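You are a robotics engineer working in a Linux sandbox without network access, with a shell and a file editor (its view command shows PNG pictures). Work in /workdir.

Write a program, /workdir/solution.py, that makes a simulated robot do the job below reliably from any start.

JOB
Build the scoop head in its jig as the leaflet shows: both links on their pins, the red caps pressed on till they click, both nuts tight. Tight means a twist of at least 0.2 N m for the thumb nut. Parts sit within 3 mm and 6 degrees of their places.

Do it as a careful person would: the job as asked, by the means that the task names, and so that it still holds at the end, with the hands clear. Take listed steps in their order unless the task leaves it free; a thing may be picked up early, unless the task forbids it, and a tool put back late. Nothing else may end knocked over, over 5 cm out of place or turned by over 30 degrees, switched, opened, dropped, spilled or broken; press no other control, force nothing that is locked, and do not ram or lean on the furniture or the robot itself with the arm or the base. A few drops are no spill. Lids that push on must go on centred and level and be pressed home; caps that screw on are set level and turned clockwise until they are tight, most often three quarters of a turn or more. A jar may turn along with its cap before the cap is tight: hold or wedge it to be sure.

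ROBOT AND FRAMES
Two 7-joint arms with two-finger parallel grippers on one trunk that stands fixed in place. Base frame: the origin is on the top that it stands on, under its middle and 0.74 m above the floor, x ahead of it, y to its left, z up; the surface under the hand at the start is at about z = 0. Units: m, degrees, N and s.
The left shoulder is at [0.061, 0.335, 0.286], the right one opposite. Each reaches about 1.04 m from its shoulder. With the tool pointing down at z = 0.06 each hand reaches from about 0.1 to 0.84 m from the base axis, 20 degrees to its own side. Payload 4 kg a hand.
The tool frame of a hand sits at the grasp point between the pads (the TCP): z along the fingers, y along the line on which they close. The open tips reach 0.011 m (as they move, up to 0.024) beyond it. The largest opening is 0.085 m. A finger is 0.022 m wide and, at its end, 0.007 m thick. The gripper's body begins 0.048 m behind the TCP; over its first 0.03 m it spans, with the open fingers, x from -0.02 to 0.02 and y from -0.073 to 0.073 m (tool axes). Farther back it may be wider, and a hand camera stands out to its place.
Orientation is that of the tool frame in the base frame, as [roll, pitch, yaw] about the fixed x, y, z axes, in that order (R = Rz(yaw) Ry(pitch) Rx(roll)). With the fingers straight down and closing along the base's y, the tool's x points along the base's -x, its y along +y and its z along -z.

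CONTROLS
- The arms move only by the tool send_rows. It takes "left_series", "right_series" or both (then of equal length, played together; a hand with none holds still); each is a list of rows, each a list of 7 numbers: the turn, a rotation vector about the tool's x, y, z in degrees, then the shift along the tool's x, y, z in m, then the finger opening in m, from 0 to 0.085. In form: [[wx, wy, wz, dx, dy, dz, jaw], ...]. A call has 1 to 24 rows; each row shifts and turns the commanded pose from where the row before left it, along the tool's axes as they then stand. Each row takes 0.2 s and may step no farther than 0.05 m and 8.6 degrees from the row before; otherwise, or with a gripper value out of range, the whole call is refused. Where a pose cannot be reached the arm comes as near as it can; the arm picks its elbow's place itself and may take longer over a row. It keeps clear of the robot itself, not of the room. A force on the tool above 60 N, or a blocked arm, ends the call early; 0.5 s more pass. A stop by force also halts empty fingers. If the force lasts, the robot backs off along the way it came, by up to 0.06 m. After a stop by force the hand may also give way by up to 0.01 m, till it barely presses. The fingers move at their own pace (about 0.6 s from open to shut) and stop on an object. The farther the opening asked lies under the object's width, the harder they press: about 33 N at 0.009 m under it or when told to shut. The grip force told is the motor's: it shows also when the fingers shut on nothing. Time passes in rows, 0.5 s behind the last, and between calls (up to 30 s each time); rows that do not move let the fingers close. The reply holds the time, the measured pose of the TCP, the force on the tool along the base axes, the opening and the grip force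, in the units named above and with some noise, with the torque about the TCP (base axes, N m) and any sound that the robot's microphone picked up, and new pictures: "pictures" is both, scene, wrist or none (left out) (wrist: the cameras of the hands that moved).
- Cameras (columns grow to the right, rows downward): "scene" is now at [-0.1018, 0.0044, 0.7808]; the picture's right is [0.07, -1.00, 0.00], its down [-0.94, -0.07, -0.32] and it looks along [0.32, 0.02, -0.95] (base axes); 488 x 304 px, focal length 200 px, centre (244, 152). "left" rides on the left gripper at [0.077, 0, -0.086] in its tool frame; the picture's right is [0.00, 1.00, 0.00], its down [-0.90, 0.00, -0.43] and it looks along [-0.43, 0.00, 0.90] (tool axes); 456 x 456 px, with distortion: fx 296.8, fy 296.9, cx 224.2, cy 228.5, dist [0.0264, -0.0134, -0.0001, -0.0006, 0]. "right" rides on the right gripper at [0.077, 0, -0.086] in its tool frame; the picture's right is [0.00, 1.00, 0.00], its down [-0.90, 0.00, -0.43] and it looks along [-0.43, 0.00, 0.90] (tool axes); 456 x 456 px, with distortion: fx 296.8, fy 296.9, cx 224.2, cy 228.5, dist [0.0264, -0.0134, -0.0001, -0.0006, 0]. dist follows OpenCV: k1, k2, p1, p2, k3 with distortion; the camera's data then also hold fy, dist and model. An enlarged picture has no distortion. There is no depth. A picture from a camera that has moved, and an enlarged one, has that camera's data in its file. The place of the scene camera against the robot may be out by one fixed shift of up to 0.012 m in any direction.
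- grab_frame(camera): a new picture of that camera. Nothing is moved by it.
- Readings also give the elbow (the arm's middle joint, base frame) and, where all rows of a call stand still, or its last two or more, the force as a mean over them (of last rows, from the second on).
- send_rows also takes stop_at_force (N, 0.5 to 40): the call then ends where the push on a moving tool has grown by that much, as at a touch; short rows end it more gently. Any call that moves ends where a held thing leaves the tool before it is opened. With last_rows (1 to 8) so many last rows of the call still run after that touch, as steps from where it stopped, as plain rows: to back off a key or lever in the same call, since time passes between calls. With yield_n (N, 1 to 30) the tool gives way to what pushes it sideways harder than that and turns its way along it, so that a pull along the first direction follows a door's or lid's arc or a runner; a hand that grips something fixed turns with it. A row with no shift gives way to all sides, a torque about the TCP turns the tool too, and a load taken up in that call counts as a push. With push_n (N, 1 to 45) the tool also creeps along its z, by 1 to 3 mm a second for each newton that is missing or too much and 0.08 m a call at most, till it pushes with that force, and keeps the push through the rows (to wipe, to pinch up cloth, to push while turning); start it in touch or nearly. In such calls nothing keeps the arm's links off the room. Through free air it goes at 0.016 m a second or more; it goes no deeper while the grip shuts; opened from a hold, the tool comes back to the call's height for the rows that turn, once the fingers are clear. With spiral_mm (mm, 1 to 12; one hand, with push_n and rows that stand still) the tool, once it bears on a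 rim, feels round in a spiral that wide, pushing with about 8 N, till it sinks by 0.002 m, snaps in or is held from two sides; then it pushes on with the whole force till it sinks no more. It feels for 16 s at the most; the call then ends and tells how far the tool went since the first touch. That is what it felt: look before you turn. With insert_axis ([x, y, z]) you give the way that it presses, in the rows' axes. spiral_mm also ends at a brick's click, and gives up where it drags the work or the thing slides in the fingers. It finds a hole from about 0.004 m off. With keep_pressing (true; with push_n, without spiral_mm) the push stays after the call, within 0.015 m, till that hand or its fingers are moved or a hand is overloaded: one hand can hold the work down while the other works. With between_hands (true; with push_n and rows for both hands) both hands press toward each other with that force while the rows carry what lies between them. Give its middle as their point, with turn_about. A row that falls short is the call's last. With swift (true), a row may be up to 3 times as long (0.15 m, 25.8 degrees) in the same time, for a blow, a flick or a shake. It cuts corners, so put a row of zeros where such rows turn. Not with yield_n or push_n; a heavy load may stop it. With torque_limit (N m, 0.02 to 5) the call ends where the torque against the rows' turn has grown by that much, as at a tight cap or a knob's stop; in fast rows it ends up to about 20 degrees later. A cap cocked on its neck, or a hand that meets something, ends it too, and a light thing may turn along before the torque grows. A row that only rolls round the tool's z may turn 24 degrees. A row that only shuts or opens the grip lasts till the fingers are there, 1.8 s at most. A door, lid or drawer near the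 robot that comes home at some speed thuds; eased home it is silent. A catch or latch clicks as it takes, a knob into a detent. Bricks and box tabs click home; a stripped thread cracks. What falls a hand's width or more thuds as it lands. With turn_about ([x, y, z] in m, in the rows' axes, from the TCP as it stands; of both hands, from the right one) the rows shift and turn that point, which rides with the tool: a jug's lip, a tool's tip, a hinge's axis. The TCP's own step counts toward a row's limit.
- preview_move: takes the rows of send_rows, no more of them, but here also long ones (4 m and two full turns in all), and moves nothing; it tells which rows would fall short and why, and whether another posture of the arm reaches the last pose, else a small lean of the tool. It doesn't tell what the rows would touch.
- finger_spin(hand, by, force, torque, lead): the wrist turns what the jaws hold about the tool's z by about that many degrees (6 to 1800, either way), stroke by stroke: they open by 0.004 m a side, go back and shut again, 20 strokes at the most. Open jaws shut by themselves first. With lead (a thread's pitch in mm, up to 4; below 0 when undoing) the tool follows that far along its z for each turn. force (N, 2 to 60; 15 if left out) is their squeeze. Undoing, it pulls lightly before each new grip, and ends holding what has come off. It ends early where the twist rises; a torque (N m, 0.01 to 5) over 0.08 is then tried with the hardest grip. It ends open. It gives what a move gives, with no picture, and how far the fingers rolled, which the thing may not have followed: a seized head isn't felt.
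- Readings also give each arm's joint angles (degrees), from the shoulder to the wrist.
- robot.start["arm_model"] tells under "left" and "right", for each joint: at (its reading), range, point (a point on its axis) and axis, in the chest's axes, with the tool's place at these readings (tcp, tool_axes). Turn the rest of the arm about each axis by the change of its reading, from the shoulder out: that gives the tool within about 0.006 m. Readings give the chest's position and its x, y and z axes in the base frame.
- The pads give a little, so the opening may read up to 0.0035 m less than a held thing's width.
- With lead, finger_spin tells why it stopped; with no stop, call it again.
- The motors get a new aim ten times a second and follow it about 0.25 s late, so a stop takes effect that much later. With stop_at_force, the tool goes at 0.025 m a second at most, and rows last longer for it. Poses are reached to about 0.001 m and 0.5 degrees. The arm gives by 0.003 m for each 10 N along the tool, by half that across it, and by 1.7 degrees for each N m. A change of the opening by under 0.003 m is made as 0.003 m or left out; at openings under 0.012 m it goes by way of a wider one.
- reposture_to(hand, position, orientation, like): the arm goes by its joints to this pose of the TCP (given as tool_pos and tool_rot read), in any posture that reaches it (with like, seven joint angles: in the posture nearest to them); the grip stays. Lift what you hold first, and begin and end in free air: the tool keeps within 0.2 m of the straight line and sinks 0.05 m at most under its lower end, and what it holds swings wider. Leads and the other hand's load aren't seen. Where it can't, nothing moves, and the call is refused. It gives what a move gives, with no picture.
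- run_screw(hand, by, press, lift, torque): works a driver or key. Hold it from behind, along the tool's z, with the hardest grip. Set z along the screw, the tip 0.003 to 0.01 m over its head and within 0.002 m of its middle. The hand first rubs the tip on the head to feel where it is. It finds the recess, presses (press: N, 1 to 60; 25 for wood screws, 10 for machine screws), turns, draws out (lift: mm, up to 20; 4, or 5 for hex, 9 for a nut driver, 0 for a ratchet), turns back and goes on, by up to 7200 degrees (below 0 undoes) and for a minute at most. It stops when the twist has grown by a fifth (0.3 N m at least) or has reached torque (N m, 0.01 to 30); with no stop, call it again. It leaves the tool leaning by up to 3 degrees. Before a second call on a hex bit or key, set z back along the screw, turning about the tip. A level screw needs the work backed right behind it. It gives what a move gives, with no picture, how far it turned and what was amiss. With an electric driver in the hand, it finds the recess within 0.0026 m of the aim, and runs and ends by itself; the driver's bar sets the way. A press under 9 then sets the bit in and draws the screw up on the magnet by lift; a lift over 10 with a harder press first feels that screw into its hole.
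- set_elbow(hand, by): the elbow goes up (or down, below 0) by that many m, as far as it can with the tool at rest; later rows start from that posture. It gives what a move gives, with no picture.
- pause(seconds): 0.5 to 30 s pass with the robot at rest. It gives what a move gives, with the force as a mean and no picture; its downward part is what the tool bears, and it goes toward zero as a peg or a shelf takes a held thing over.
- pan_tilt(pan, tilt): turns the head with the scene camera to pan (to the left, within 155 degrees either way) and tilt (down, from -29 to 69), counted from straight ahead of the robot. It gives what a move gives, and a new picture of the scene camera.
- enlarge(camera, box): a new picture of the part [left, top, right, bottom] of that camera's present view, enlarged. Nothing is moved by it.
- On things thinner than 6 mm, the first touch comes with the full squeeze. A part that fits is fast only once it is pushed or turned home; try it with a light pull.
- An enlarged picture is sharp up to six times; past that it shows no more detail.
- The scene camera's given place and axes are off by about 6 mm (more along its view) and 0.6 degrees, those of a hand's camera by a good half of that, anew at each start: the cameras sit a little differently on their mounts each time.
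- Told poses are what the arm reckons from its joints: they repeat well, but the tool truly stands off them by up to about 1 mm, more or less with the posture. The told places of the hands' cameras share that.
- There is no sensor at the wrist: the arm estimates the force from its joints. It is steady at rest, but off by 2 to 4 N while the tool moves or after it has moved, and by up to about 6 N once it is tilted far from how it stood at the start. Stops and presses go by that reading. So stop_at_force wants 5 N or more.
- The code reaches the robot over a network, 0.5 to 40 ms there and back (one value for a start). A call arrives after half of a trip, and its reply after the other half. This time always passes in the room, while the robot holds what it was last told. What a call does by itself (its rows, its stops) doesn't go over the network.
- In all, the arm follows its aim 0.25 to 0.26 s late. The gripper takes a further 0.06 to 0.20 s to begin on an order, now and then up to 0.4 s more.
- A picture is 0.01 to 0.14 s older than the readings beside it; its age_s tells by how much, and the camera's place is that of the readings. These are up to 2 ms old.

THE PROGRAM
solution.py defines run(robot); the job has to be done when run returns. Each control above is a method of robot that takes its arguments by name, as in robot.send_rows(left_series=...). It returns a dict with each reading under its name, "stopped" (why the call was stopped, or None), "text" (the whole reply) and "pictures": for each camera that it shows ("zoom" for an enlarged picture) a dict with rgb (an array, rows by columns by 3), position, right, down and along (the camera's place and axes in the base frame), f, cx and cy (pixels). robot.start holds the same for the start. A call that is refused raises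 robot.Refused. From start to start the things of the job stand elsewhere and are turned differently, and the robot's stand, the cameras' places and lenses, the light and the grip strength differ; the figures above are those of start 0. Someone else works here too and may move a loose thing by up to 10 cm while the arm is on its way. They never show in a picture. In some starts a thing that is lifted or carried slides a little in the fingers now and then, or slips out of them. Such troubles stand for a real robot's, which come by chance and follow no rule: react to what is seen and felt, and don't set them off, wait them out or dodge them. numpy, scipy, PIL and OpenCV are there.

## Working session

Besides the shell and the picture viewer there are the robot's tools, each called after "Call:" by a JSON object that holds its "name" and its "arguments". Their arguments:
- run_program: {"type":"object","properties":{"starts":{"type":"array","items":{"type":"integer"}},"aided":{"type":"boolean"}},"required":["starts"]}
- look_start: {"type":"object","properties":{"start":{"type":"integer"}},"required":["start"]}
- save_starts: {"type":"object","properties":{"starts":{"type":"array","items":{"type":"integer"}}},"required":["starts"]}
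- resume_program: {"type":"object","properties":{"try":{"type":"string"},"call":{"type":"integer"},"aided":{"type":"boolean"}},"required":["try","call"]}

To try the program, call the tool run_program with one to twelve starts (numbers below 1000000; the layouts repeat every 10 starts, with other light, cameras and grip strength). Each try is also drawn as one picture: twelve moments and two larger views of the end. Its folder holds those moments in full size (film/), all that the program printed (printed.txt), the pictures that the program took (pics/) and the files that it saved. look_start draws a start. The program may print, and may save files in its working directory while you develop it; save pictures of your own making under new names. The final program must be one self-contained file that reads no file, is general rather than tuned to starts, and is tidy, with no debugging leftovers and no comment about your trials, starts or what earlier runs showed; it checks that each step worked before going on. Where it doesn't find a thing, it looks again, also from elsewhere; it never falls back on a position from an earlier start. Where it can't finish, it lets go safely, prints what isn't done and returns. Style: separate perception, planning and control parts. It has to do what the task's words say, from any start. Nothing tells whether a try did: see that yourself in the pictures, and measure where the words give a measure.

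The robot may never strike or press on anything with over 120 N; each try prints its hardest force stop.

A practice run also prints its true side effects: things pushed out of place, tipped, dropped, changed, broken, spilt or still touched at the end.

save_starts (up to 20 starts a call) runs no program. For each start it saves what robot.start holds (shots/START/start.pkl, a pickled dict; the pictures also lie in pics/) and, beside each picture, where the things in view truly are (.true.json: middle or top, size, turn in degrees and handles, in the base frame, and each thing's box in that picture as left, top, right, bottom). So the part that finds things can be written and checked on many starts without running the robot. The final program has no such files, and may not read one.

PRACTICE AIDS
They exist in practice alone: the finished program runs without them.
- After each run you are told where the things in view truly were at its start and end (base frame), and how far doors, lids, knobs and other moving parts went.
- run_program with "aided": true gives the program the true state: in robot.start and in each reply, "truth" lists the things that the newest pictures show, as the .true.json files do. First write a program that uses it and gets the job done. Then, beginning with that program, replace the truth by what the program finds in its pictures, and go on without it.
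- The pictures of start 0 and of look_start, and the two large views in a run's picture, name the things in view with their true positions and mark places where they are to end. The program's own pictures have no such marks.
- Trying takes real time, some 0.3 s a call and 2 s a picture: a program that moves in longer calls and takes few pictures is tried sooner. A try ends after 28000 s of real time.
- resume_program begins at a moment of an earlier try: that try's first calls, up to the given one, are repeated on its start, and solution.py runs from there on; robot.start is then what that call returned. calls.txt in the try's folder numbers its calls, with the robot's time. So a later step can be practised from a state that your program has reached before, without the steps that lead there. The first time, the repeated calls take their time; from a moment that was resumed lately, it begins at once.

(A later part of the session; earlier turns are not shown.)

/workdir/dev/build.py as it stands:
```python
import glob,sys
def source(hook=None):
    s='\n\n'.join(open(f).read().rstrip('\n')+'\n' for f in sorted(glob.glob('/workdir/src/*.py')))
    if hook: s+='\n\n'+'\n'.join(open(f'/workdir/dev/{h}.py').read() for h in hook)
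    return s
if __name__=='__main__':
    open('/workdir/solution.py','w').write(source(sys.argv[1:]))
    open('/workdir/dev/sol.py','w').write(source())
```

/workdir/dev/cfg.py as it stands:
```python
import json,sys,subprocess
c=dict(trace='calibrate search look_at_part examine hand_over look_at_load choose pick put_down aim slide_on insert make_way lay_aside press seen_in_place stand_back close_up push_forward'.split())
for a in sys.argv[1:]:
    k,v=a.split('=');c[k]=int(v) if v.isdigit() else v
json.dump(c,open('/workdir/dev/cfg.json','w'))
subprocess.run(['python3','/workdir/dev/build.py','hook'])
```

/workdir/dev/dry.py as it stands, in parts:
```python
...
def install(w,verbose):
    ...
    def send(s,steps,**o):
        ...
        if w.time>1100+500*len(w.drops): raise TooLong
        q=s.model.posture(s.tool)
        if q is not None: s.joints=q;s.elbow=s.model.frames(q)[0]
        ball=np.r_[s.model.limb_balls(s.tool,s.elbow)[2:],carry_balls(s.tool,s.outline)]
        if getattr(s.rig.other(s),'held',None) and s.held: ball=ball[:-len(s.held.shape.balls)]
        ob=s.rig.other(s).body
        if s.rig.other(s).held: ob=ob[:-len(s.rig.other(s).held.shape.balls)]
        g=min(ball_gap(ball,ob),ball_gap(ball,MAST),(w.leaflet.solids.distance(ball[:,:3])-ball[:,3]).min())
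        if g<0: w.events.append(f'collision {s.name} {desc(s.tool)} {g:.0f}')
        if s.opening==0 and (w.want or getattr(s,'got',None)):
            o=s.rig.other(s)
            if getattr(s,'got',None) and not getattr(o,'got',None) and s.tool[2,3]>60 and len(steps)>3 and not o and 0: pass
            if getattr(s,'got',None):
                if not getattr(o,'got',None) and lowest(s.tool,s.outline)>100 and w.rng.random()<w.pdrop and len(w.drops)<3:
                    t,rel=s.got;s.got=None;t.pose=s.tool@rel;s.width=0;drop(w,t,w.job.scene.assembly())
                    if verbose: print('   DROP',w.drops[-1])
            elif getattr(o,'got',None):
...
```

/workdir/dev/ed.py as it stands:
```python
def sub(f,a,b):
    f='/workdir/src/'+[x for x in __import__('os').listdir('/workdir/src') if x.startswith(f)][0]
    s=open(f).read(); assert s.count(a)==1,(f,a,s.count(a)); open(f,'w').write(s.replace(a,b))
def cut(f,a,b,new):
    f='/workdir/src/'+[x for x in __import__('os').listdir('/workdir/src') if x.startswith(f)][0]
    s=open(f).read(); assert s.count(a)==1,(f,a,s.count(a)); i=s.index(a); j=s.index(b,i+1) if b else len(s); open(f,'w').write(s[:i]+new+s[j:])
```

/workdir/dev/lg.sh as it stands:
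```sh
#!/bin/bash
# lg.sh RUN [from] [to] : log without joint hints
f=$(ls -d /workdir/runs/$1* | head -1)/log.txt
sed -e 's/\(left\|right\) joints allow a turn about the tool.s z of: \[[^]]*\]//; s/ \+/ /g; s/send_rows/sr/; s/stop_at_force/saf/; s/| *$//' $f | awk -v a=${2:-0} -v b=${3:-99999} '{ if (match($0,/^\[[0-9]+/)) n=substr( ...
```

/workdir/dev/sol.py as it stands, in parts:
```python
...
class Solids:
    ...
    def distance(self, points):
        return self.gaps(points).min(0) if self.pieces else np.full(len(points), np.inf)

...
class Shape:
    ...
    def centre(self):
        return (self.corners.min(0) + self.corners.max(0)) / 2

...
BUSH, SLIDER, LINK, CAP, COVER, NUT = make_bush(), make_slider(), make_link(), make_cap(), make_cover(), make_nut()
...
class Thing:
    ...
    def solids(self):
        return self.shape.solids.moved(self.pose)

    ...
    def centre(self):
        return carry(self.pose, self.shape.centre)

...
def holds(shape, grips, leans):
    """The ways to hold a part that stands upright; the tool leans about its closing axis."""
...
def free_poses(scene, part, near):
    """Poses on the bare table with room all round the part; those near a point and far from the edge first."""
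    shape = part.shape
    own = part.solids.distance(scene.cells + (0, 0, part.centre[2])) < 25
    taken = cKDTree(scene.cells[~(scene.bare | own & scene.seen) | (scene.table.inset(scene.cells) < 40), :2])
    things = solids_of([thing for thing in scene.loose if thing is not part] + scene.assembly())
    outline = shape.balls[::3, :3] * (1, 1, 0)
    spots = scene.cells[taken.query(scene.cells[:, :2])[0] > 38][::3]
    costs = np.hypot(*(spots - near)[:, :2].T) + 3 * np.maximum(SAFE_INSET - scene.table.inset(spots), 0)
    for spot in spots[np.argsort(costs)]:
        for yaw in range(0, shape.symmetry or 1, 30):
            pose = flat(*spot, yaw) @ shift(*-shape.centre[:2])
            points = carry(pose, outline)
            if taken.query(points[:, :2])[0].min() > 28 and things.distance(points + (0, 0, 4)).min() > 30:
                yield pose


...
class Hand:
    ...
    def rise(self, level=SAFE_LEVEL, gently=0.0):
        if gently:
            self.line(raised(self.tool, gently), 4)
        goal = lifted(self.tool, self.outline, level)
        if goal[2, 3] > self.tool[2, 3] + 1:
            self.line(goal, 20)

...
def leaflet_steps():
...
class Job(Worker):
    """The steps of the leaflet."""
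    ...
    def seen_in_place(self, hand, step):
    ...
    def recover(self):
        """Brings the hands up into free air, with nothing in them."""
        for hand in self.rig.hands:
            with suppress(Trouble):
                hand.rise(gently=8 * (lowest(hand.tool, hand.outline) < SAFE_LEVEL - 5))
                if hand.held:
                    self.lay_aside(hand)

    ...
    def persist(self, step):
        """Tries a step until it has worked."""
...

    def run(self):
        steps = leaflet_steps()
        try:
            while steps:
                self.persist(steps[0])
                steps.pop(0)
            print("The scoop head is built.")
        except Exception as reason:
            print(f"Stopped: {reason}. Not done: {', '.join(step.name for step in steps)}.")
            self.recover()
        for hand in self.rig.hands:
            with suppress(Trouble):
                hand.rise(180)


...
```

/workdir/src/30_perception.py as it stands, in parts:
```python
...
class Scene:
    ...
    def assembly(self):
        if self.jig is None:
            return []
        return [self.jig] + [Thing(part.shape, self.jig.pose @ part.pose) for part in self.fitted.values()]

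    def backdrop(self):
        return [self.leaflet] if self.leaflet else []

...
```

```bash
cd /workdir; grep -n "calib \|fit_held\|fit jig" runs/036_start79/log.txt | head -16 | cut -c1-330; n=$(grep "slide_on.*slider" runs/036_start79/log.txt | head -1 | cut -c2- | cut -d' ' -f1); W=170 dev/lg.sh 036_start79 $((n-7)) $((n+26)) | cut -c1-170; grep -h "about 0.3" runs/036_start71/log.txt | cut -d'|' -f2 | cut -c1-420
```

```text
18:[24 29s t=21]     best_fit jig [24] (227.2,79.4,2.1 yaw -89.7 lean 0.3) d [-1.17 -2.1   2.14 -0.32  0.08 -1.09] sup 0.93
21:[27 34s t=25]     best_fit jig [27] (225.0,79.1,1.9 yaw -89.8 lean 0.3) d [ 0.26 -2.26 -0.29  0.06  0.09 -0.1 ] sup 0.92
26:[32 43s t=34]     best_fit jig [32] (227.3,68.6,3.1 yaw -89.7 lean 0.4) d [10.51  2.26  1.28  0.27 -0.54  0.09] sup 0.95
30:[36 48s t=41]     best_fit jig [36] (231.9,73.0,1.1 yaw -90.0 lean 0.2) d [-4.35  4.65 -1.93  0.1   0.27 -0.28] sup 0.94
31:[36 49s t=41]   calib [-3.32 -1.51  2.79  0.   -0.3  -0.06] (227.4,74.5,-0.7 yaw -89.8 lean 0.1) [array([ 0.03, -0.33, -0.22, -0.27, -0.17,  0.01]), array([-0.42,  0.88,  0.13,  0.04,  0.07,  0.1 ]), array([ 1.08,  0.1 ,  0.46,  0.07, -0.02,  0.  ]), array([-0.44, -0.24, -0.67, -0.12, -0.04, -0.09])]
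57:[55 74s t=63]     fit_held left jaw [55] (240.1,74.2,111.8 yaw -89.9 lean 0.3) d [-0.18 -0.28 -0.14  0.02 -0.03 -0.44] sup 0.92
58:[55 74s t=63]     fit jig [54, 55] (226.5,73.7,-0.6 yaw -89.8 lean 0.1) d [ 0.84 -0.85  0.09 -0.   -0.01 -0.01] sup 0.92
71:[66 90s t=78]     fit jig [66] (226.7,74.3,-0.6 yaw -89.8 lean 0.1) d [-0.6   0.24 -0.02 -0.   -0.01  0.  ] sup 0.9
104:[83 108s t=95]     fit_held right jaw [83] (212.5,74.6,113.5 yaw -89.8 lean 0.3) d [-0.3  -0.49  0.97  0.08 -0.11  0.53] sup 0.94
105:[83 108s t=95]     fit jig [82, 83] (226.5,73.7,-0.8 yaw -89.8 lean 0.1) d [ 0.56 -0.26 -0.16 -0.02 -0.01 -0.01] sup 0.88
124:[98 127s t=114]     fit jig [98] (226.5,74.2,-0.8 yaw -89.7 lean 0.1) d [-0.51  0.04  0.02 -0.   -0.    0.06] sup 0.86
160:[117 153s t=133]     fit_held bush [117] (225.7,150.2,110.3 yaw -89.7 lean 0.8) d [-0.99 -0.39 -1.48 -0.04 -0.51  0.  ] sup 0.95
161:[117 153s t=133]     fit jig [116, 117] (227.2,74.6,-0.5 yaw -89.7 lean 0.2) d [-0.4   0.63  0.25 -0.03 -0.04  0.06] sup 0.95
172:[126 169s t=144]     fit jig [126] (227.4,74.6,-0.4 yaw -89.6 lean 0.2) d [ 0.08  0.28  0.11 -0.   -0.    0.06] sup 0.97
223:[160 227s t=186]     fit_held bush [160] (214.7,284.6,111.8 yaw -15.2 lean 0.2) d [ 0.28 -0.51  0.25 -0.06 -0.02  0.04] sup 0.96
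238:[170 247s t=202]     best_fit jig [170] (229.9,75.4,-4.8 yaw -90.2 lean 0.5) d [-2.49 -0.49 -4.78  0.33 -0.38  0.24] sup 0.94
[226 343s t=279] . sr r 11 [ 435. -466.4 341.7] [-179.9 0.1 -110. ] w 17.5 F [1.3 0.1 0.4] 
[226 343s t=279] make_way -> True 7.3s
[227 348s t=282] . sr l 12 [227.2 175. 136.8] [180. -0.1 89.6] w 25.9 F [-0.7 0.7 1.4] 
[228 350s t=283] . pause r {'seconds': 0.5} [ 435.5 -466. 341.5] [ 180. -0.1 -109.9] w 17.5 F [0.9 0.3 0.4] 
[229 351s t=283] look_at_load left
[230 351s t=283] fit_held slider [230] (227.7,125.1,111.3 yaw -89.8 lean 1.3) d [-0.38 0.19 0.1 0.02 1.22 0.06] sup 0.81
[230 351s t=283] fit jig [229, 230] (228.9,74.1,-0.6 yaw -89.6 lean 0.1) d [ 0.84 1.54 -0.91 0.01 -0.03 0.32] sup 0.96
[231 352s t=284] . sr l 1 [228.7 173.5 136.2] [179.8 1.2 90.2] w 25.9 F [-0.4 0. 1.1] 
[232 354s t=285] . sr l 2 [227.1 173.7 123.5] [-179.7 1.2 90.1] w 25.9 F [-0.8 0.2 1.2] 
[233 354s t=286] . sr l 1 [228.2 173.9 123.4] [-179.7 1.2 90.2] w 25.9 F [-0.9 0.1 2.2] 
[233 354s t=286] slide_on left slider (228.2,173.7,75.3 yaw 90.3 lean 178.7)
[234 358s t=288] . sr l 18 {'saf': 8} [228.3 174. 96.5] [-179.7 1.5 90.2] w 25.9 F [-1.1 -0.3 3. ] | stopped in row 11 (left hand): the force on the tool changed by as mu
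[235 359s t=289] . sr l 2 {'push_n': 6} [229.2 174.2 96.6] [-179.7 1.5 90.3] w 25.9 F [-2.3 -0.6 5.6] 
[236 361s t=290] . sr l 2 {'push_n': 6} [228.8 174.1 96.5] [-179.8 1.4 90.2] w 25.9 F [-0.9 0.7 5.3] 
[237 362s t=291] . sr l 2 {'push_n': 6} [227.8 173.4 96.5] [-179.9 1.4 90.1] w 25.9 F [0.4 1.1 4.4] 
[238 363s t=292] . sr l 2 {'push_n': 6} [228.1 172.9 96.4] [-179.7 1.3 90.2] w 25.9 F [-1.3 1.6 6.4] 
[239 365s t=293] . sr l 2 {'push_n': 6} [228.2 174.9 96.5] [-179.8 1.6 90.2] w 25.9 F [-1.8 -0.5 4.9] 
[240 366s t=294] . sr l 2 {'push_n': 6} [230. 174.5 96.7] [-179.6 1.4 90.3] w 25.9 F [-2.4 0.1 4.6] 
[241 368s t=295] . sr l 2 {'push_n': 6} [230. 172.4 96.4] [-179.7 1.2 90.2] w 25.9 F [-0.7 1.8 5.1] 
[242 370s t=296] . sr l 2 {'push_n': 6} [228.9 171.9 96.5] [-179.9 1.4 90.1] w 25.9 F [1.2 1.3 5.6] 
[243 371s t=297] . sr l 2 {'push_n': 6} [226.5 173.9 95.6] [180. 1.7 90.2] w 25.9 F [ 0.9 -0.7 2.1] 
[244 373s t=298] . sr l 2 {'push_n': 6} [227.3 175.5 95.5] [-179.9 2. 90.1] w 25.9 F [-1.4 -2.3 7.5] 
[245 374s t=299] . sr l 2 {'push_n': 6} [229. 176.7 94.1] [-179.7 1.5 90.2] w 25.9 F [-1.2 -0.3 0.8] 
[246 376s t=300] . sr l 2 {'push_n': 6} [229.5 175.6 92.2] [-179.3 1.4 90.5] w 25.9 F [-5.8 1.4 3. ] 
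[247 380s t=302] . sr l 7 {'saf': 12} [229.4 174.7 77.2] [-179.3 1.1 90.5] w 25.9 F [-5.1 0.2 4.3] | stopped in row 7 (left hand): the force on the tool changed by as muc
[247 380s t=302] push_forward left slider
[248 381s t=302] . sr l 1 [229.4 174.8 78.1] [-179.5 1.4 90.5] w 25.9 F [-6.6 0. 0.3] 
[249 385s t=305] . sr l 10 {'saf': 11} [229.4 169.7 78.6] [-179.3 1.2 90.6] w 25.9 F [-2.3 2.6 1.2] | stopped in row 9 (left hand): the force on the tool changed by as mu
[250 387s t=306] . sr l 1 [232.3 169. 79.3] [-179.9 1.4 90.3] w 32.1 F [-1.5 0.1 0.2] 
[251 388s t=307] . sr l 4 [232.4 169.1 95.5] [-179.9 1.5 90.2] w 32.1 F [-0.8 -0.9 0.1] 
[252 389s t=308] . sr l 3 [232.4 169.4 136.1] [-179.9 1.5 90.3] w 32.1 F [-0.1 -0.4 1.4] 
[252 389s t=308] seen_in_place left slider
[253 390s t=309] . sr l 1 [230.6 136.9 140.1] [-179.8 1.3 90.2] w 32.1 F [0.4 0.7 1.4] 
[254 391s t=310] . pause r {'seconds': 0.5} [ 435.5 -466. 341.5] [ 180. -0.1 -109.9] w 17.5 F [0.9 0.4 0.3] 
[255 393s t=310] fit jig [255] (228.7,74.1,-0.5 yaw -89.6 lean 0.1) d [ 0.02 -0.2 0.1 -0. 0.01 -0.01] sup 0.89
[255 393s t=310] fit left jaw [255] (242.8,74.3,21.0 yaw -88.6 lean 0.1) d [ 0.08 0. 0.1 0. -0. -0.67] sup 0.62
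[255 393s t=310] fit right jaw [255] (214.6,73.8,21.1 yaw -89.0 lean 0.1) d [ 0.1 -0.02 0.12 0. -0. 0.44] sup 0.94
[255 393s t=310] fit slider [255] (229.2,118.3,51.5 yaw -89.8 lean 0.1) d [-0.15 0.73 0.04 -0. 0. -0.11] sup 0.88
[255 393s t=310] fit slider [255] (229.1,121.0,51.5 yaw -89.8 lean 0.1) d [ 0.15 0.69 0.01 -0. 0. -0.14] sup 0.73
[255 393s t=310] fit slider [255] (229.1,123.3,51.5 yaw -89.8 lean 0.1) d [ 0.89 0.67 0. -0. 0. -0.16] sup 0.74
[255 393s t=310] fit slider [255] (229.0,128.1,51.4 yaw -89.9 lean 0.1) d [-0.9 0.56 0. -0. 0. -0.24] sup 0.65
[255 393s t=310] fit slider [255] (229.0,129.9,51.4 yaw -89.9 lean 0.1) d [ 0.23 0.59 0.01 -0. 0. -0.21] sup 0.63
[255 393s t=310] fit slider [255] (229.4,118.5,52.3 yaw -89.6 lean 0.1) d [-0.22 0.21 0.78 -0. -0.01 0.15] sup 0.92
[255 393s t=310] seen_in_place -> True 3.4s
[255 393s t=310] === STEP left link
[255 393s t=310] search jig
[255 393s t=310] search link
[255 393s t=310] choose (-11.9,24.6,61.0 yaw 20.2 lean 0.0)
[255 394s t=310] choose -> left link at (173.3,-301.7,14.9 yaw 89.7 lean 0.1) grasp (173.5,-264.2,42.9 yaw 89.6 lean 164.9) open 25.6 merit 1 direct False onward False re
[255 394s t=310] calibrate left
[255 394s t=310] look_at_part left 
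[256 398s t=315] . sr l 11 [ 177.2 -277.3 157.3] [179.8 14.9 89.6] w 32.1 F [-1.5 0. 1.2] 
[257 399s t=316] . pause r {'seconds': 0.5} [ 435.5 -466. 341.5] [ 180. -0.1 -109.9] w 17.5 F [1. 0.5 0.4] 
[258 400s t=316] update 0.1 s cover 327,-64,0; cap 430,-212,-0; cap 325,336,-2; nut 226,350,1; link 179,484,15; board 236,501,0; board 235,-299,-1; link 178,-303,15; nut 
[259 401s t=316] fit_loose link [259] (177.7,-302.8,14.8 yaw 94.4 lean 0.0) d [ 0.03 0.08 0.01 0.03 0.16 -0.02] sup 0.99
[259 401s t=316] choose (-11.9,24.6,61.0 yaw 20.2 lean 0.0) left
[259 403s t=316] choose -> left link at (177.7,-302.8,14.8 yaw 94.4 lean 0.0) grasp (176.7,-289.5,42.8 yaw 94.4 lean 165.0) open 23.4 merit 2 direct False onward False re
[259 403s t=316] pick left 
 fingers rolled: 564.0 strokes: 6 stopped: it turns too hard, or the strokes slip, at about 0.36 N m
 fingers rolled: 547.0 strokes: 6 stopped: it turns too hard, or the strokes slip, at about 0.35 N m
```

```bash
cd /workdir/dev; cat > _e.py <<'E'
from ed import *
cut('70','    def run(self):',None,'''    def report(self, steps):
        """Looks once more at the caps and the cover, which keep all other parts in."""
        hand, _ = self.holds[steps[-1].name]
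        unseen = [step.name for step in steps if step.shape in (CAP, COVER) and not self.seen_in_place(hand, step)]
        print(f"All parts went in, but these do not show now: {', '.join(unseen)}." if unseen
              else "The scoop head is built.")

    def run(self):
        steps, done = leaflet_steps(), 0
        try:
            for step in steps:
                self.persist(step)
                done += 1
            self.report(steps)
        except Exception as reason:
            print(f"Stopped: {reason}. Not done: {', '.join(step.name for step in steps[done:])}.")
            self.recover()
        for hand in self.rig.hands:
            with suppress(Trouble):
                hand.rise(180)


def run(robot):
    Job(robot).run()
''')
E
python3 _e.py; python3 build.py; timeout 550 python3 dry.py same 201 > o.txt 2>&1; cut -c1-300 o.txt
```

```text
1 1 201 OK  sim 615 cpu 31 staged 5.0 narrow 2 ho 0 bush@109,-18,0/90 bush@176,307,0/0 bush@-2,63,0/0   
0 0 201 OK  sim 637 cpu 34 staged 4.0 narrow 0 ho 0 bush@140,127,0/0 bush@348,109,0/0 cap@73,102,0/180  ['collision left (82.2,90.1,46.1 yaw 127.3 lean 118.0) -1', 'collision left (82.2,90.1,46.1 yaw 127.3 lean 118.0) -1'] 
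2 2 201 OK  sim 591 cpu 29 staged 3.0 narrow 0 ho 1 left jaw@52,219,0/180 left jaw@335,279,0/90 bush@279,22,0/0  ['collision right (330.8,-54.1,60.9 yaw 30.0 lean 180.0) -6', 'collision right (330.8,-54.1,49.9 yaw 30.0 lean 180.0) -5'] 
3 3 201 OK  sim 503 cpu 28 staged 3.0 narrow 0 ho 0 nut@342,-185,0/0   
4 4 201 OK  sim 527 cpu 33 staged 4.0 narrow 0 ho 0 bush@32,192,0/90 bush@80,259,0/0 bush@307,173,0/0   
5 5 201 OK  sim 588 cpu 37 staged 5.0 narrow 0 ho 0 bush@202,30,0/0 bush@327,-349,0/90 bush@320,-316,0/0   
7 7 201 OK  sim 596 cpu 28 staged 3.0 narrow 0 ho 0 left jaw@60,-205,0/0 bush@335,-179,0/0 slider@278,99,0/0   
6 6 201 OK  sim 695 cpu 48 staged 4.5 narrow 0 ho 1 bush@120,-270,0/0 bush@141,-244,0/90 link@120,-115,0/90   
8 8 201 OK  sim 583 cpu 33 staged 5.0 narrow 0 ho 1 left jaw@125,-41,0/180 bush@308,-237,0/90 bush@341,-221,0/0  ['collision left (377.5,-9.0,77.9 yaw -0.0 lean 180.0) -7', 'collision left (377.5,-9.0,60.9 yaw -0.0 lean 180.0) -15'] 
9 9 201 OK  sim 655 cpu 34 staged 5.5 narrow 0 ho 0 bush@147,377,0/0 bush@59,58,0/90 bush@135,166,0/0   
10 of 10
```

```bash
cd /workdir/dev; sed -i "s|if g<0: w.events.append(f'collision {s.name} {desc(s.tool)} {g:.0f}')|if g<0: w.events.append(f'collision {s.name} {desc(s.tool)} {g:.0f} arm {ball_gap(ball,ob):.0f} mast {ball_gap(ball,MAST):.0f} '+'<'.join(x.name for x in traceback.extract_stack()[::-1] if 'sol.py' in x.filename)[:90]);verbose and print(w.events[-1])|" dry.py; timeout 250 python3 dry.py 8 8 201 | head -16 | cut -c1-260;  timeout 250 python3 dry.py 2 2 201 | head -16 | cut -c1-260
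```

```text
   0s choose left left jaw (223.7,-260.7,-1.4 yaw 170.4 lean 0.4) grasp (226.9,-261.4,51.5 yaw 170.4 lean 179.6) merit 32 direct True onward False
   17s choose left left jaw (223.7,-260.7,-1.4 yaw 170.4 lean 0.4) grasp (226.9,-261.4,51.5 yaw 170.4 lean 179.6) merit 32 direct True onward False
   DROP left jaw@125,-41,0/180
>> left jaw: the left jaw slipped out
   60s choose right left jaw (111.3,-81.3,57.5 yaw 83.4 lean 180.0) grasp (111.4,-80.9,71.8 yaw 83.4 lean 165.0) merit -53 direct False onward True
   63s choose right left jaw (111.3,-81.3,57.5 yaw 83.4 lean 180.0) grasp (111.4,-80.9,71.8 yaw 83.4 lean 165.0) merit -53 direct False onward True
collision left (377.5,-9.0,77.9 yaw -0.0 lean 180.0) -7 arm 337 mast 252 follow<line<put_down<lay_aside<hand_over<fetch<do<persist<run
collision left (377.5,-9.0,60.9 yaw -0.0 lean 180.0) -15 arm 337 mast 251 follow<line<put_down<lay_aside<hand_over<fetch<do<persist<run
collision left (377.5,-9.0,49.9 yaw -0.0 lean 180.0) -9 arm 336 mast 250 follow<line<put_down<lay_aside<hand_over<fetch<do<persist<run
collision left (377.5,-9.0,49.9 yaw -0.0 lean 180.0) -9 arm 336 mast 250 set_opening<release<put_down<lay_aside<hand_over<fetch<do<persist<run
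   105s choose left left jaw (380.5,-9.0,0.0 yaw 0.0 lean 0.0) grasp (377.5,-9.0,52.9 yaw 0.0 lean 180.0) merit 35 direct True onward False
   105s choose left left jaw (380.5,-9.0,0.0 yaw -0.0 lean 0.0) grasp (377.5,-9.0,52.9 yaw -0.0 lean 180.0) merit 35 direct True onward False
collision left (377.5,-9.0,60.9 yaw -0.0 lean 180.0) -15 arm 337 mast 251 follow<line<pick<fetch<do<persist<run
   130s choose left right jaw (23.0,-76.2,-1.5 yaw -67.0 lean 0.5) grasp (11.3,-104.7,64.6 yaw -67.0 lean 179.5) merit 5 direct False onward False
   132s choose left right jaw (23.0,-76.2,-1.5 yaw -67.0 lean 0.5) grasp (11.3,-104.7,64.6 yaw -67.0 lean 179.5) merit 5 direct False onward False
   153s choose left right jaw (41.3,-112.0,0.0 yaw 30.0 lean 0.0) grasp (38.7,-113.5,52.9 yaw 30.0 lean 180.0) merit 29 direct True onward False
   0s choose right left jaw (302.7,-19.7,-0.3 yaw -167.7 lean 0.3) grasp (305.9,-19.1,52.6 yaw -167.7 lean 179.7) merit 35 direct True onward False
   18s choose right left jaw (302.7,-19.7,-0.3 yaw -167.7 lean 0.3) grasp (305.9,-19.1,52.6 yaw -167.7 lean 179.7) merit 35 direct True onward False
   DROP left jaw@52,219,0/180
>> left jaw: the left jaw slipped out
   81s choose left left jaw (78.8,186.2,57.5 yaw 142.1 lean 180.0) grasp (86.7,180.0,71.7 yaw -37.9 lean 145.0) merit -50 direct False onward True
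   83s choose left left jaw (78.8,186.2,57.5 yaw 142.1 lean 180.0) grasp (86.7,180.0,71.7 yaw -37.9 lean 145.0) merit -50 direct False onward True
   DROP left jaw@335,279,0/90
>> left jaw: the left jaw slipped out
   112s choose left left jaw (372.4,311.9,13.4 yaw -103.8 lean 90.0) grasp (341.4,269.1,58.7 yaw -103.8 lean 165.0) merit -43 direct False onward True
   115s choose left left jaw (372.4,311.9,13.4 yaw -103.8 lean 90.0) grasp (341.4,269.1,58.7 yaw -103.8 lean 165.0) merit -43 direct False onward True
collision right (330.8,-54.1,60.9 yaw 30.0 lean 180.0) -6 arm 83 mast 214 follow<line<put_down<lay_aside<hand_over<fetch<do<persist<run
collision right (330.8,-54.1,49.9 yaw 30.0 lean 180.0) -5 arm 87 mast 213 follow<line<put_down<lay_aside<hand_over<fetch<do<persist<run
collision right (330.8,-54.1,49.9 yaw 30.0 lean 180.0) -5 arm 87 mast 213 set_opening<release<put_down<lay_aside<hand_over<fetch<do<persist<run
   162s choose right left jaw (333.4,-52.6,0.0 yaw 30.0 lean 0.0) grasp (330.8,-54.1,52.9 yaw 30.0 lean 180.0) merit 26 direct True onward False
   162s choose right left jaw (333.4,-52.6,0.0 yaw 30.0 lean 0.0) grasp (330.8,-54.1,52.9 yaw 30.0 lean 180.0) merit 26 direct True onward False
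collision right (330.8,-54.1,60.9 yaw 30.0 lean 180.0) -6 arm 83 mast 214 follow<line<pick<fetch<do<persist<run
```

```bash
cd /workdir/dev; cat > _e.py <<'E'
from ed import *
sub('50','''    own = part.solids.distance(scene.cells + (0, 0, part.centre[2])) < 25
''','''    own = (part.solids.distance(scene.cells + (0, 0, part.centre[2])) < 25) & (part in scene.loose)
''')
sub('50','''thing is not part] + scene.assembly())
    outline''','''thing is not part] + scene.assembly() + scene.backdrop())
    outline''')
E
python3 _e.py; python3 build.py; timeout 570 python3 dry.py same 201 > o.txt 2>&1; cut -c1-360 o.txt
```

```text
1 1 201 OK  sim 615 cpu 29 staged 5.0 narrow 2 ho 0 bush@109,-18,0/90 bush@176,307,0/0 bush@-2,63,0/0   
0 0 201 OK  sim 637 cpu 30 staged 4.0 narrow 0 ho 0 bush@140,127,0/0 bush@348,109,0/0 cap@73,102,0/180  ['collision left (82.2,90.1,46.1 yaw 127.3 lean 118.0) -1 arm 167 mast -1 follow<line<via<pick<fetch<do<persist<run', 'collision left (82.2,90.1,46.1 yaw 127.3 lean 118.0) -1 arm 167 mast -1 follow<line<align<close_on<pick<fetch<do<persist<run'] 
3 3 201 OK  sim 503 cpu 22 staged 3.0 narrow 0 ho 0 nut@342,-185,0/0   
2 2 201 OK  sim 591 cpu 24 staged 3.0 narrow 0 ho 1 left jaw@52,219,0/180 left jaw@335,279,0/90 bush@279,22,0/0   
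4 4 201 OK  sim 527 cpu 28 staged 4.0 narrow 0 ho 0 bush@32,192,0/90 bush@80,259,0/0 bush@307,173,0/0   
5 5 201 OK  sim 588 cpu 30 staged 5.0 narrow 0 ho 0 bush@202,30,0/0 bush@327,-349,0/90 bush@320,-316,0/0   
7 7 201 OK  sim 596 cpu 23 staged 3.0 narrow 0 ho 0 left jaw@60,-205,0/0 bush@335,-179,0/0 slider@278,99,0/0   
6 6 201 OK  sim 684 cpu 41 staged 4.5 narrow 0 ho 1 bush@120,-270,0/0 bush@141,-244,0/90 link@120,-115,0/90   
8 8 201 OK  sim 666 cpu 31 staged 6.0 narrow 0 ho 3 left jaw@125,-41,0/180 left jaw@352,-175,0/164 left jaw@453,200,0/90   
9 9 201 OK  sim 655 cpu 34 staged 5.5 narrow 0 ho 0 bush@147,377,0/0 bush@59,58,0/90 bush@135,166,0/0   
10 of 10
```

```bash
cd /workdir/dev; (for s in 202 203 204; do timeout 500 python3 dry.py same $s; done) > o2.txt 2>&1; grep -v "OK .*[0-9]   $" o2.txt | cut -c1-420
```

```text
3 3 202 OK  sim 461 cpu 32 staged 3.5 narrow 0 ho 0 ['slider: no way was found for the right arm']  
5 5 202 FAIL sim 977 cpu 80 staged 2.5 narrow 0 ho 0 cap@173,-312,16/180 ['right cap: no way was found to take the cap']  Stopped: the right cap could not be put in. 
9 of 10
3 3 203 OK  sim 616 cpu 66 staged 5.0 narrow 0 ho 1 left jaw@463,21,0/90 left jaw@486,40,0/180 slider@166,-12,0/0 ['slider: no way was found for the right arm']  
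8 8 203 OK  sim 591 cpu 27 staged 6.0 narrow 0 ho 0 bush@106,-227,0/0 link@221,87,0/0 link@344,105,0/0 ['cover: no way was found for the left arm']  
6 6 203 FAIL sim 1001 cpu 125 staged 0.0 narrow 0 ho 0 bush@277,-30,0/0 bush@248,-35,0/0 bush@213,-206,0/0 ['front bush: no way was found to take the bush']  Stopped: the front bush could not be put in. 
9 of 10
10 of 10
```

```bash
cd /workdir; python3 dev/cfg.py; rm -rf dev/src_037; mkdir -p dev/src_037; cp src/*.py dev/src_037/
```

```text
(no output)
```

Call:
{"name": "run_program", "arguments": {"starts": [80,81,82,83,84,85,86,87,88,89]}}

```text
start 80: the program ran to its end; ended at 1264 s after 743 calls; force stops 0; side effects: none; picture: runs/037_start80/film.png
truly, at the start (base frame, m): scoop jaw middle [0.278, 0.311, 0.029], turned -98.0 degrees; scoop jaw middle [0.003, -0.108, 0.029], turned -117.0 degrees; link middle [0.212, -0.262, 0.019], turned -94.0 degrees; slider middle [0.367, 0.056, 0.009], turned -160.0 degrees; cover plate middle [0.258, -0.123, 0.004], turned -117.0 degrees; pin cap middle [0.336, 0.169, 0.007], turned -156.0 degrees; thumb nut middle [0.394, 0.396, 0.009], turned -18.0 degrees; pin cap middle [0.236, -0.092, 0.015], turned 13.0 degrees; thumb nut middle [0.413, -0.381, 0.009], turned -111.0 degrees; scoop leaflet middle [0.559, 0.092, 0.133], turned -94.0 degrees; insulating tape middle [0.622, 0.545, 0.01], turned -90.0 degrees; parts board middle [0.181, 0.483, 0.009], turned -70.0 degrees
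truly, at the end (base frame, m): scoop jaw middle [0.205, 0.033, 0.051], turned 2.0 degrees; link middle [0.204, 0.086, 0.066], turned -109.0 degrees; scoop jaw middle [0.251, 0.033, 0.051], turned 1.0 degrees; link middle [0.252, 0.087, 0.066], turned -69.0 degrees; slider middle [0.227, 0.171, 0.061], turned 1.0 degrees; cover plate middle [0.227, 0.141, 0.075], turned 0.0 degrees; pin cap middle [0.264, 0.054, 0.078], turned -155.0 degrees; thumb nut middle [0.227, 0.2, 0.088], turned 16.0 degrees; pin cap middle [0.192, 0.053, 0.078], turned 28.0 degrees; thumb nut middle [0.227, 0.15, 0.088], turned -66.0 degrees; scoop leaflet middle [0.559, 0.092, 0.133], turned -94.0 degrees; safety goggles middle [0.592, -0.365, 0.037], turned -105.0 degrees; parts board middle [0.181, 0.483, 0.009], turned -70.0 degrees; parts board middle [0.269, -0.265, 0.009], turned -94.0 degrees
left jaw: the left jaw slipped out
left jaw: the left jaw slipped out
back bush: no way was found to take the bush
left link: the link slipped out
The scoop head is built.
calls 743 real 1554 sim 1264.2

start 81: the program ran to its end; ended at 1590 s after 1096 calls; force stops 0; side effects: none; picture: runs/037_start81/film.png
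truly, at the start (base frame, m): scoop jaw middle [0.166, 0.031, 0.029], turned -156.0 degrees; link middle [0.278, 0.171, 0.019], turned -93.0 degrees; scoop jaw middle [0.372, -0.411, 0.029], turned -93.0 degrees; bush middle [0.337, -0.637, 0.018], turned -8.0 degrees; link middle [0.215, -0.586, 0.019], turned -91.0 degrees; slider middle [0.343, 0.007, 0.009], turned -2.0 degrees; cover plate middle [0.187, -0.446, 0.004], turned -65.0 degrees; thumb nut middle [0.291, 0.048, 0.009], turned 79.0 degrees; pin cap middle [0.139, -0.594, 0.007], turned 149.0 degrees; thumb nut middle [0.131, -0.522, 0.009], turned -133.0 degrees; parts board middle [0.272, -0.587, 0.009], turned -91.0 degrees; scoop leaflet middle [0.554, -0.211, 0.133], turned -93.0 degrees; parts board middle [0.335, 0.168, 0.009], turned -93.0 degrees
truly, at the end (base frame, m): scoop jaw middle [0.202, -0.267, 0.051], turned -2.0 degrees; link middle [0.251, -0.214, 0.066], turned -70.0 degrees; scoop jaw middle [0.249, -0.267, 0.051], turned -2.0 degrees; link middle [0.203, -0.213, 0.066], turned -111.0 degrees; slider middle [0.227, -0.129, 0.061], turned 0.0 degrees; cover plate middle [0.227, -0.16, 0.075], turned 0.0 degrees; thumb nut middle [0.227, -0.1, 0.088], turned 68.0 degrees; thumb nut middle [0.227, -0.15, 0.088], turned -83.0 degrees; scoop leaflet middle [0.554, -0.211, 0.133], turned -93.0 degrees; parts board middle [0.335, 0.168, 0.009], turned -93.0 degrees; parts board middle [0.272, -0.587, 0.009], turned -91.0 degrees
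right cap: the cap lies askew in the fingers
right cap: the right cap did not go on
right cap: the right cap did not go on
right cap: the right cap did not go on
right cap: the cap slipped out
The scoop head is built.
calls 1096 real 2263 sim 1590.3

start 82: the program ran to its end; ended at 1194 s after 598 calls; force stops 0; side effects: none; picture: runs/037_start82/film.png
truly, at the start (base frame, m): scoop jaw middle [0.369, 0.064, 0.029], turned -102.0 degrees; bush middle [0.281, 0.421, 0.01], turned 164.0 degrees; link middle [0.45, 0.474, 0.019], turned -113.0 degrees; scoop jaw middle [0.278, -0.036, 0.029], turned -78.0 degrees; link middle [-0.176, -0.054, 0.019], turned -138.0 degrees; slider middle [0.201, 0.324, 0.009], turned -14.0 degrees; cover plate middle [0.11, -0.079, 0.004], turned -166.0 degrees; pin cap middle [0.483, 0.167, 0.007], turned -125.0 degrees; thumb nut middle [0.466, 0.231, 0.009], turned -167.0 degrees; thumb nut middle [0.269, -0.209, 0.009], turned 109.0 degrees; scoop leaflet middle [0.514, -0.047, 0.133], turned -131.0 degrees; parts board middle [0.502, 0.452, 0.009], turned -113.0 degrees
truly, at the end (base frame, m): scoop jaw middle [0.167, 0.091, 0.051], turned -45.0 degrees; bush middle [0.302, 0.193, 0.061], turned 93.0 degrees; link middle [0.238, 0.096, 0.066], turned -114.0 degrees; scoop jaw middle [0.2, 0.058, 0.051], turned -45.0 degrees; link middle [0.204, 0.13, 0.066], turned 25.0 degrees; cover plate middle [0.26, 0.151, 0.075], turned -45.0 degrees; thumb nut middle [0.267, 0.158, 0.088], turned -128.0 degrees; thumb nut middle [0.302, 0.193, 0.088], turned -16.0 degrees; scoop leaflet middle [0.514, -0.047, 0.133], turned -131.0 degrees; parts board middle [-0.138, -0.096, 0.009], turned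 -138.0 degrees; parts board middle [0.502, 0.452, 0.009], turned -113.0 degrees
slider: the nut is not where it seemed to be
The scoop head is built.
calls 598 real 1544 sim 1193.8

start 83: the program ran to its end; ended at 1183 s after 640 calls; force stops 0; side effects: none; picture: runs/037_start83/film.png
truly, at the start (base frame, m): scoop jaw middle [0.269, -0.201, 0.029], turned 71.0 degrees; link middle [0.07, -0.224, 0.019], turned 4.0 degrees; scoop jaw middle [0.571, -0.206, 0.029], turned 73.0 degrees; bush middle [0.913, -0.175, 0.01], turned 119.0 degrees; link middle [0.8, -0.159, 0.019], turned 3.0 degrees; slider middle [0.053, 0.182, 0.009], turned -109.0 degrees; cover plate middle [0.554, 0.072, 0.004], turned -82.0 degrees; thumb nut middle [0.147, -0.186, 0.013], turned -91.0 degrees; pin cap middle [0.749, 0.018, 0.007], turned -41.0 degrees; thumb nut middle [0.662, 0.052, 0.009], turned 161.0 degrees; scoop leaflet middle [0.436, 0.238, 0.133], turned -1.0 degrees
truly, at the end (base frame, m): scoop jaw middle [0.467, -0.097, 0.051], turned 89.0 degrees; link middle [0.413, -0.049, 0.066], turned 21.0 degrees; scoop jaw middle [0.467, -0.049, 0.051], turned 91.0 degrees; bush middle [0.3, -0.073, 0.061], turned -168.0 degrees; link middle [0.413, -0.098, 0.066], turned -20.0 degrees; slider middle [0.33, -0.073, 0.061], turned 90.0 degrees; cover plate middle [0.358, -0.073, 0.075], turned 90.0 degrees; thumb nut middle [0.3, -0.073, 0.088], turned 63.0 degrees; pin cap middle [0.446, -0.109, 0.078], turned -116.0 degrees; thumb nut middle [0.35, -0.073, 0.088], turned 105.0 degrees; scoop leaflet middle [0.436, 0.238, 0.133], turned -1.0 degrees; parts board middle [0.066, -0.167, 0.009], turned 4.0 degrees
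right jaw: the right jaw does not lie as it did
back nut: the nut is not where it seemed to be
The scoop head is built.
calls 640 real 1497 sim 1183.5

start 84: the program ran to its end; ended at 1228 s after 532 calls; force stops 0; side effects: none; picture: runs/037_start84/film.png
truly, at the start (base frame, m): scoop jaw middle [0.112, 0.07, 0.029], turned -9.0 degrees; bush middle [0.36, 0.099, 0.01], turned -44.0 degrees; link middle [0.186, 0.291, 0.019], turned -85.0 degrees; scoop jaw middle [0.246, -0.319, 0.029], turned 84.0 degrees; slider middle [0.201, 0.168, 0.009], turned -100.0 degrees; cover plate middle [0.351, -0.182, 0.004], turned 10.0 degrees; pin cap middle [0.305, 0.088, 0.007], turned -5.0 degrees; thumb nut middle [0.312, 0.267, 0.017], turned 102.0 degrees; scoop leaflet middle [0.526, 0.019, 0.133], turned -82.0 degrees; parts board middle [0.243, 0.297, 0.009], turned -85.0 degrees
truly, at the end (base frame, m): scoop jaw middle [0.204, -0.167, 0.051], turned 1.0 degrees; bush middle [0.227, -0.05, 0.061], turned -180.0 degrees; link middle [0.251, -0.114, 0.066], turned 110.0 degrees; scoop jaw middle [0.251, -0.167, 0.051], turned 0.0 degrees; link middle [0.203, -0.113, 0.066], turned 70.0 degrees; slider middle [0.227, -0.03, 0.061], turned 0.0 degrees; cover plate middle [0.227, -0.06, 0.075], turned 0.0 degrees; pin cap middle [0.263, -0.146, 0.078], turned -20.0 degrees; thumb nut middle [0.227, -0.05, 0.088], turned -154.0 degrees; thumb nut middle [0.227, 0.0, 0.088], turned 62.0 degrees; scoop leaflet middle [0.526, 0.019, 0.133], turned -82.0 degrees; parts board middle [0.243, 0.297, 0.009], turned -85.0 degrees; parts board middle [0.228, -0.515, 0.009], turned -89.0 degrees; safety goggles middle [0.592, -0.565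, 0.037], turned -105.0 degrees
right jaw: the right jaw does not lie as it did
Stopped: the back nut did not get tight. Not done: back nut.
calls 532 real 1565 sim 1228.2

start 85: the program ran to its end; ended at 1225 s after 629 calls; force stops 0; side effects: none; picture: runs/037_start85/film.png
truly, at the start (base frame, m): scoop jaw middle [0.126, 0.122, 0.029], turned -114.0 degrees; link middle [0.309, 0.21, 0.019], turned -110.0 degrees; scoop jaw middle [0.067, -0.501, 0.029], turned -55.0 degrees; slider middle [0.324, 0.009, 0.009], turned -36.0 degrees; cover plate middle [0.257, -0.409, 0.004], turned -107.0 degrees; thumb nut middle [0.391, 0.142, 0.017], turned 73.0 degrees; pin cap middle [0.35, -0.335, 0.007], turned -122.0 degrees; scoop leaflet middle [0.528, -0.14, 0.133], turned -98.0 degrees; safety goggles middle [0.592, -0.665, 0.037], turned -105.0 degrees; insulating tape middle [0.622, 0.245, 0.01], turned -90.0 degrees; parts board middle [0.362, 0.19, 0.009], turned -110.0 degrees; parts board middle [0.272, -0.617, 0.009], turned -84.0 degrees
truly, at the end (base frame, m): scoop jaw middle [0.204, -0.267, 0.051], turned 1.0 degrees; link middle [0.202, -0.214, 0.066], turned -109.0 degrees; scoop jaw middle [0.25, -0.267, 0.051], turned 0.0 degrees; link middle [0.251, -0.214, 0.066], turned 112.0 degrees; slider middle [0.226, -0.13, 0.061], turned -1.0 degrees; cover plate middle [0.227, -0.159, 0.075], turned 0.0 degrees; thumb nut middle [0.227, -0.15, 0.088], turned 6.0 degrees; pin cap middle [0.263, -0.246, 0.078], turned -106.0 degrees; thumb nut middle [0.227, -0.1, 0.088], turned -148.0 degrees; parts board middle [0.362, 0.19, 0.009], turned -110.0 degrees; scoop leaflet middle [0.528, -0.14, 0.133], turned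 -98.0 degrees; insulating tape middle [0.622, 0.245, 0.01], turned -90.0 degrees; roller middle [0.338, 0.685, 0.021], turned -90.0 degrees; roller middle [0.384, 0.685, 0.021], turned -90.0 degrees; roller cradle middle [0.315, 0.685, 0.012], turned -90.0 degrees
back bush: the bush does not lie as it did
The scoop head is built.
calls 629 real 1454 sim 1225.0

start 86: the program ran to its end; ended at 997 s after 514 calls; force stops 0; side effects: none; picture: runs/037_start86/film.png
truly, at the start (base frame, m): scoop jaw middle [0.193, -0.293, 0.029], turned -15.0 degrees; link middle [0.09, 0.097, 0.019], turned -42.0 degrees; scoop jaw middle [0.337, -0.377, 0.029], turned 138.0 degrees; link middle [0.52, -0.532, 0.019], turned -75.0 degrees; slider middle [0.096, -0.098, 0.009], turned -3.0 degrees; cover plate middle [0.481, -0.352, 0.004], turned -41.0 degrees; thumb nut middle [0.174, 0.031, 0.009], turned -98.0 degrees; pin cap middle [0.665, -0.251, 0.007], turned -30.0 degrees; thumb nut middle [0.503, -0.342, 0.017], turned 32.0 degrees; scoop leaflet middle [0.553, -0.012, 0.133], turned -34.0 degrees; parts board middle [0.575, -0.517, 0.009], turned -75.0 degrees
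truly, at the end (base frame, m): scoop jaw middle [0.331, -0.258, 0.051], turned 43.0 degrees; link middle [0.293, -0.219, 0.066], turned -66.0 degrees; scoop jaw middle [0.366, -0.222, 0.051], turned 47.0 degrees; link middle [0.328, -0.184, 0.066], turned -25.0 degrees; slider middle [0.251, -0.142, 0.061], turned 46.0 degrees; cover plate middle [0.273, -0.163, 0.075], turned 45.0 degrees; pin cap middle [0.308, -0.251, 0.078], turned 44.0 degrees; thumb nut middle [0.231, -0.122, 0.088], turned -18.0 degrees; pin cap middle [0.36, -0.199, 0.078], turned 45.0 degrees; thumb nut middle [0.267, -0.158, 0.088], turned 24.0 degrees; scoop leaflet middle [0.553, -0.012, 0.133], turned -34.0 degrees; parts board middle [0.128, 0.139, 0.009], turned -42.0 degrees
front nut: the nut does not lie as it did
The scoop head is built.
calls 514 real 1243 sim 997.4

start 87: the program ran to its end; ended at 1337 s after 745 calls; force stops 0; side effects: none; picture: runs/037_start87/film.png
truly, at the start (base frame, m): scoop jaw middle [0.332, 0.041, 0.029], turned -120.0 degrees; bush middle [0.412, 0.033, 0.01], turned 109.0 degrees; link middle [0.197, 0.209, 0.019], turned -76.0 degrees; scoop jaw middle [0.093, -0.572, 0.029], turned 12.0 degrees; slider middle [0.149, 0.033, 0.009], turned -60.0 degrees; cover plate middle [0.367, -0.319, 0.004], turned -175.0 degrees; thumb nut middle [0.062, 0.182, 0.009], turned -118.0 degrees; pin cap middle [0.458, -0.492, 0.007], turned -134.0 degrees; thumb nut middle [0.301, -0.74, 0.009], turned -120.0 degrees; scoop leaflet middle [0.539, -0.148, 0.133], turned -90.0 degrees; safety goggles middle [0.592, -0.665, 0.037], turned -105.0 degrees; parts board middle [0.247, -0.58, 0.009], turned -90.0 degrees
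truly, at the end (base frame, m): scoop jaw middle [0.203, -0.267, 0.051], turned -1.0 degrees; bush middle [0.227, -0.15, 0.061], turned 80.0 degrees; link middle [0.251, -0.214, 0.066], turned -70.0 degrees; scoop jaw middle [0.25, -0.267, 0.051], turned -1.0 degrees; link middle [0.203, -0.213, 0.066], turned 69.0 degrees; slider middle [0.228, -0.13, 0.061], turned 0.0 degrees; cover plate middle [0.227, -0.159, 0.075], turned 0.0 degrees; thumb nut middle [0.227, -0.1, 0.088], turned -42.0 degrees; thumb nut middle [0.227, -0.15, 0.088], turned 41.0 degrees; parts board middle [0.253, 0.223, 0.009], turned -76.0 degrees; scoop leaflet middle [0.539, -0.148, 0.133], turned -90.0 degrees; insulating tape middle [0.622, 0.245, 0.01], turned -90.0 degrees; roller middle [0.384, 0.685, 0.021], turned -90.0 degrees; roller cradle middle [0.315, 0.685, 0.012], turned -90.0 degrees
front nut: the nut slipped out
The scoop head is built.
calls 745 real 1623 sim 1336.7

start 88: the program ran to its end; ended at 1025 s after 531 calls; force stops 0; side effects: none; picture: runs/037_start88/film.png
truly, at the start (base frame, m): scoop jaw middle [0.04, -0.129, 0.029], turned 23.0 degrees; link middle [0.275, 0.292, 0.019], turned -62.0 degrees; scoop jaw middle [0.191, -0.275, 0.029], turned -100.0 degrees; bush middle [0.336, -0.301, 0.01], turned -4.0 degrees; slider middle [0.338, 0.115, 0.009], turned 80.0 degrees; cover plate middle [0.22, -0.358, 0.004], turned -87.0 degrees; thumb nut middle [0.13, 0.161, 0.009], turned -119.0 degrees; pin cap middle [0.325, -0.369, 0.007], turned -42.0 degrees; thumb nut middle [0.407, -0.204, 0.009], turned -7.0 degrees; scoop leaflet middle [0.549, -0.169, 0.133], turned -90.0 degrees; parts board middle [0.325, 0.319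, 0.009], turned -62.0 degrees; insulating tape middle [0.622, 0.345, 0.01], turned -90.0 degrees
truly, at the end (base frame, m): scoop jaw middle [0.204, -0.167, 0.051], turned 1.0 degrees; link middle [0.252, -0.112, 0.066], turned -69.0 degrees; scoop jaw middle [0.252, -0.166, 0.051], turned 2.0 degrees; link middle [0.204, -0.113, 0.066], turned 69.0 degrees; slider middle [0.228, -0.029, 0.061], turned 0.0 degrees; cover plate middle [0.228, -0.058, 0.075], turned 0.0 degrees; pin cap middle [0.264, -0.145, 0.078], turned 82.0 degrees; thumb nut middle [0.227, -0.05, 0.088], turned 124.0 degrees; pin cap middle [0.191, -0.146, 0.078], turned 18.0 degrees; thumb nut middle [0.227, 0.0, 0.088], turned -33.0 degrees; parts board middle [0.325, 0.319, 0.009], turned -62.0 degrees; scoop leaflet middle [0.549, -0.169, 0.133], turned -90.0 degrees; insulating tape middle [0.622, 0.345, 0.01], turned -90.0 degrees; tape measure middle [0.68, 0.68, 0.033], turned -65.0 degrees
right jaw: the right jaw does not lie as it did
The scoop head is built.
calls 531 real 1250 sim 1025.0

start 89: the program ran to its end; ended at 1150 s after 598 calls; force stops 0; side effects: none; picture: runs/037_start89/film.png
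truly, at the start (base frame, m): scoop jaw middle [0.37, 0.183, 0.029], turned 21.0 degrees; scoop jaw middle [0.112, 0.115, 0.029], turned -170.0 degrees; link middle [0.176, -0.302, 0.019], turned -86.0 degrees; slider middle [0.436, 0.428, 0.009], turned -35.0 degrees; cover plate middle [0.33, -0.065, 0.004], turned -82.0 degrees; pin cap middle [0.325, 0.335, 0.007], turned 81.0 degrees; thumb nut middle [0.226, 0.35, 0.009], turned -146.0 degrees; pin cap middle [0.435, -0.212, 0.007], turned -172.0 degrees; thumb nut middle [0.309, -0.346, 0.017], turned -69.0 degrees; scoop leaflet middle [0.565, 0.1, 0.133], turned -84.0 degrees; insulating tape middle [0.622, 0.545, 0.01], turned -90.0 degrees; parts board middle [0.234, 0.502, 0.009], turned -79.0 degrees; parts board middle [0.233, -0.298, 0.009], turned -86.0 degrees
truly, at the end (base frame, m): scoop jaw middle [0.206, 0.033, 0.051], turned 3.0 degrees; link middle [0.203, 0.086, 0.066], turned -109.0 degrees; scoop jaw middle [0.252, 0.034, 0.051], turned 2.0 degrees; link middle [0.251, 0.087, 0.066], turned -68.0 degrees; slider middle [0.227, 0.17, 0.061], turned 0.0 degrees; cover plate middle [0.227, 0.141, 0.075], turned 0.0 degrees; pin cap middle [0.264, 0.055, 0.078], turned -10.0 degrees; thumb nut middle [0.227, 0.2, 0.088], turned 90.0 degrees; pin cap middle [0.192, 0.053, 0.078], turned -126.0 degrees; thumb nut middle [0.227, 0.15, 0.088], turned -77.0 degrees; scoop leaflet middle [0.565, 0.1, 0.133], turned -84.0 degrees; parts board middle [0.234, 0.502, 0.009], turned -79.0 degrees
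The scoop head is built.
calls 598 real 1432 sim 1150.5
```

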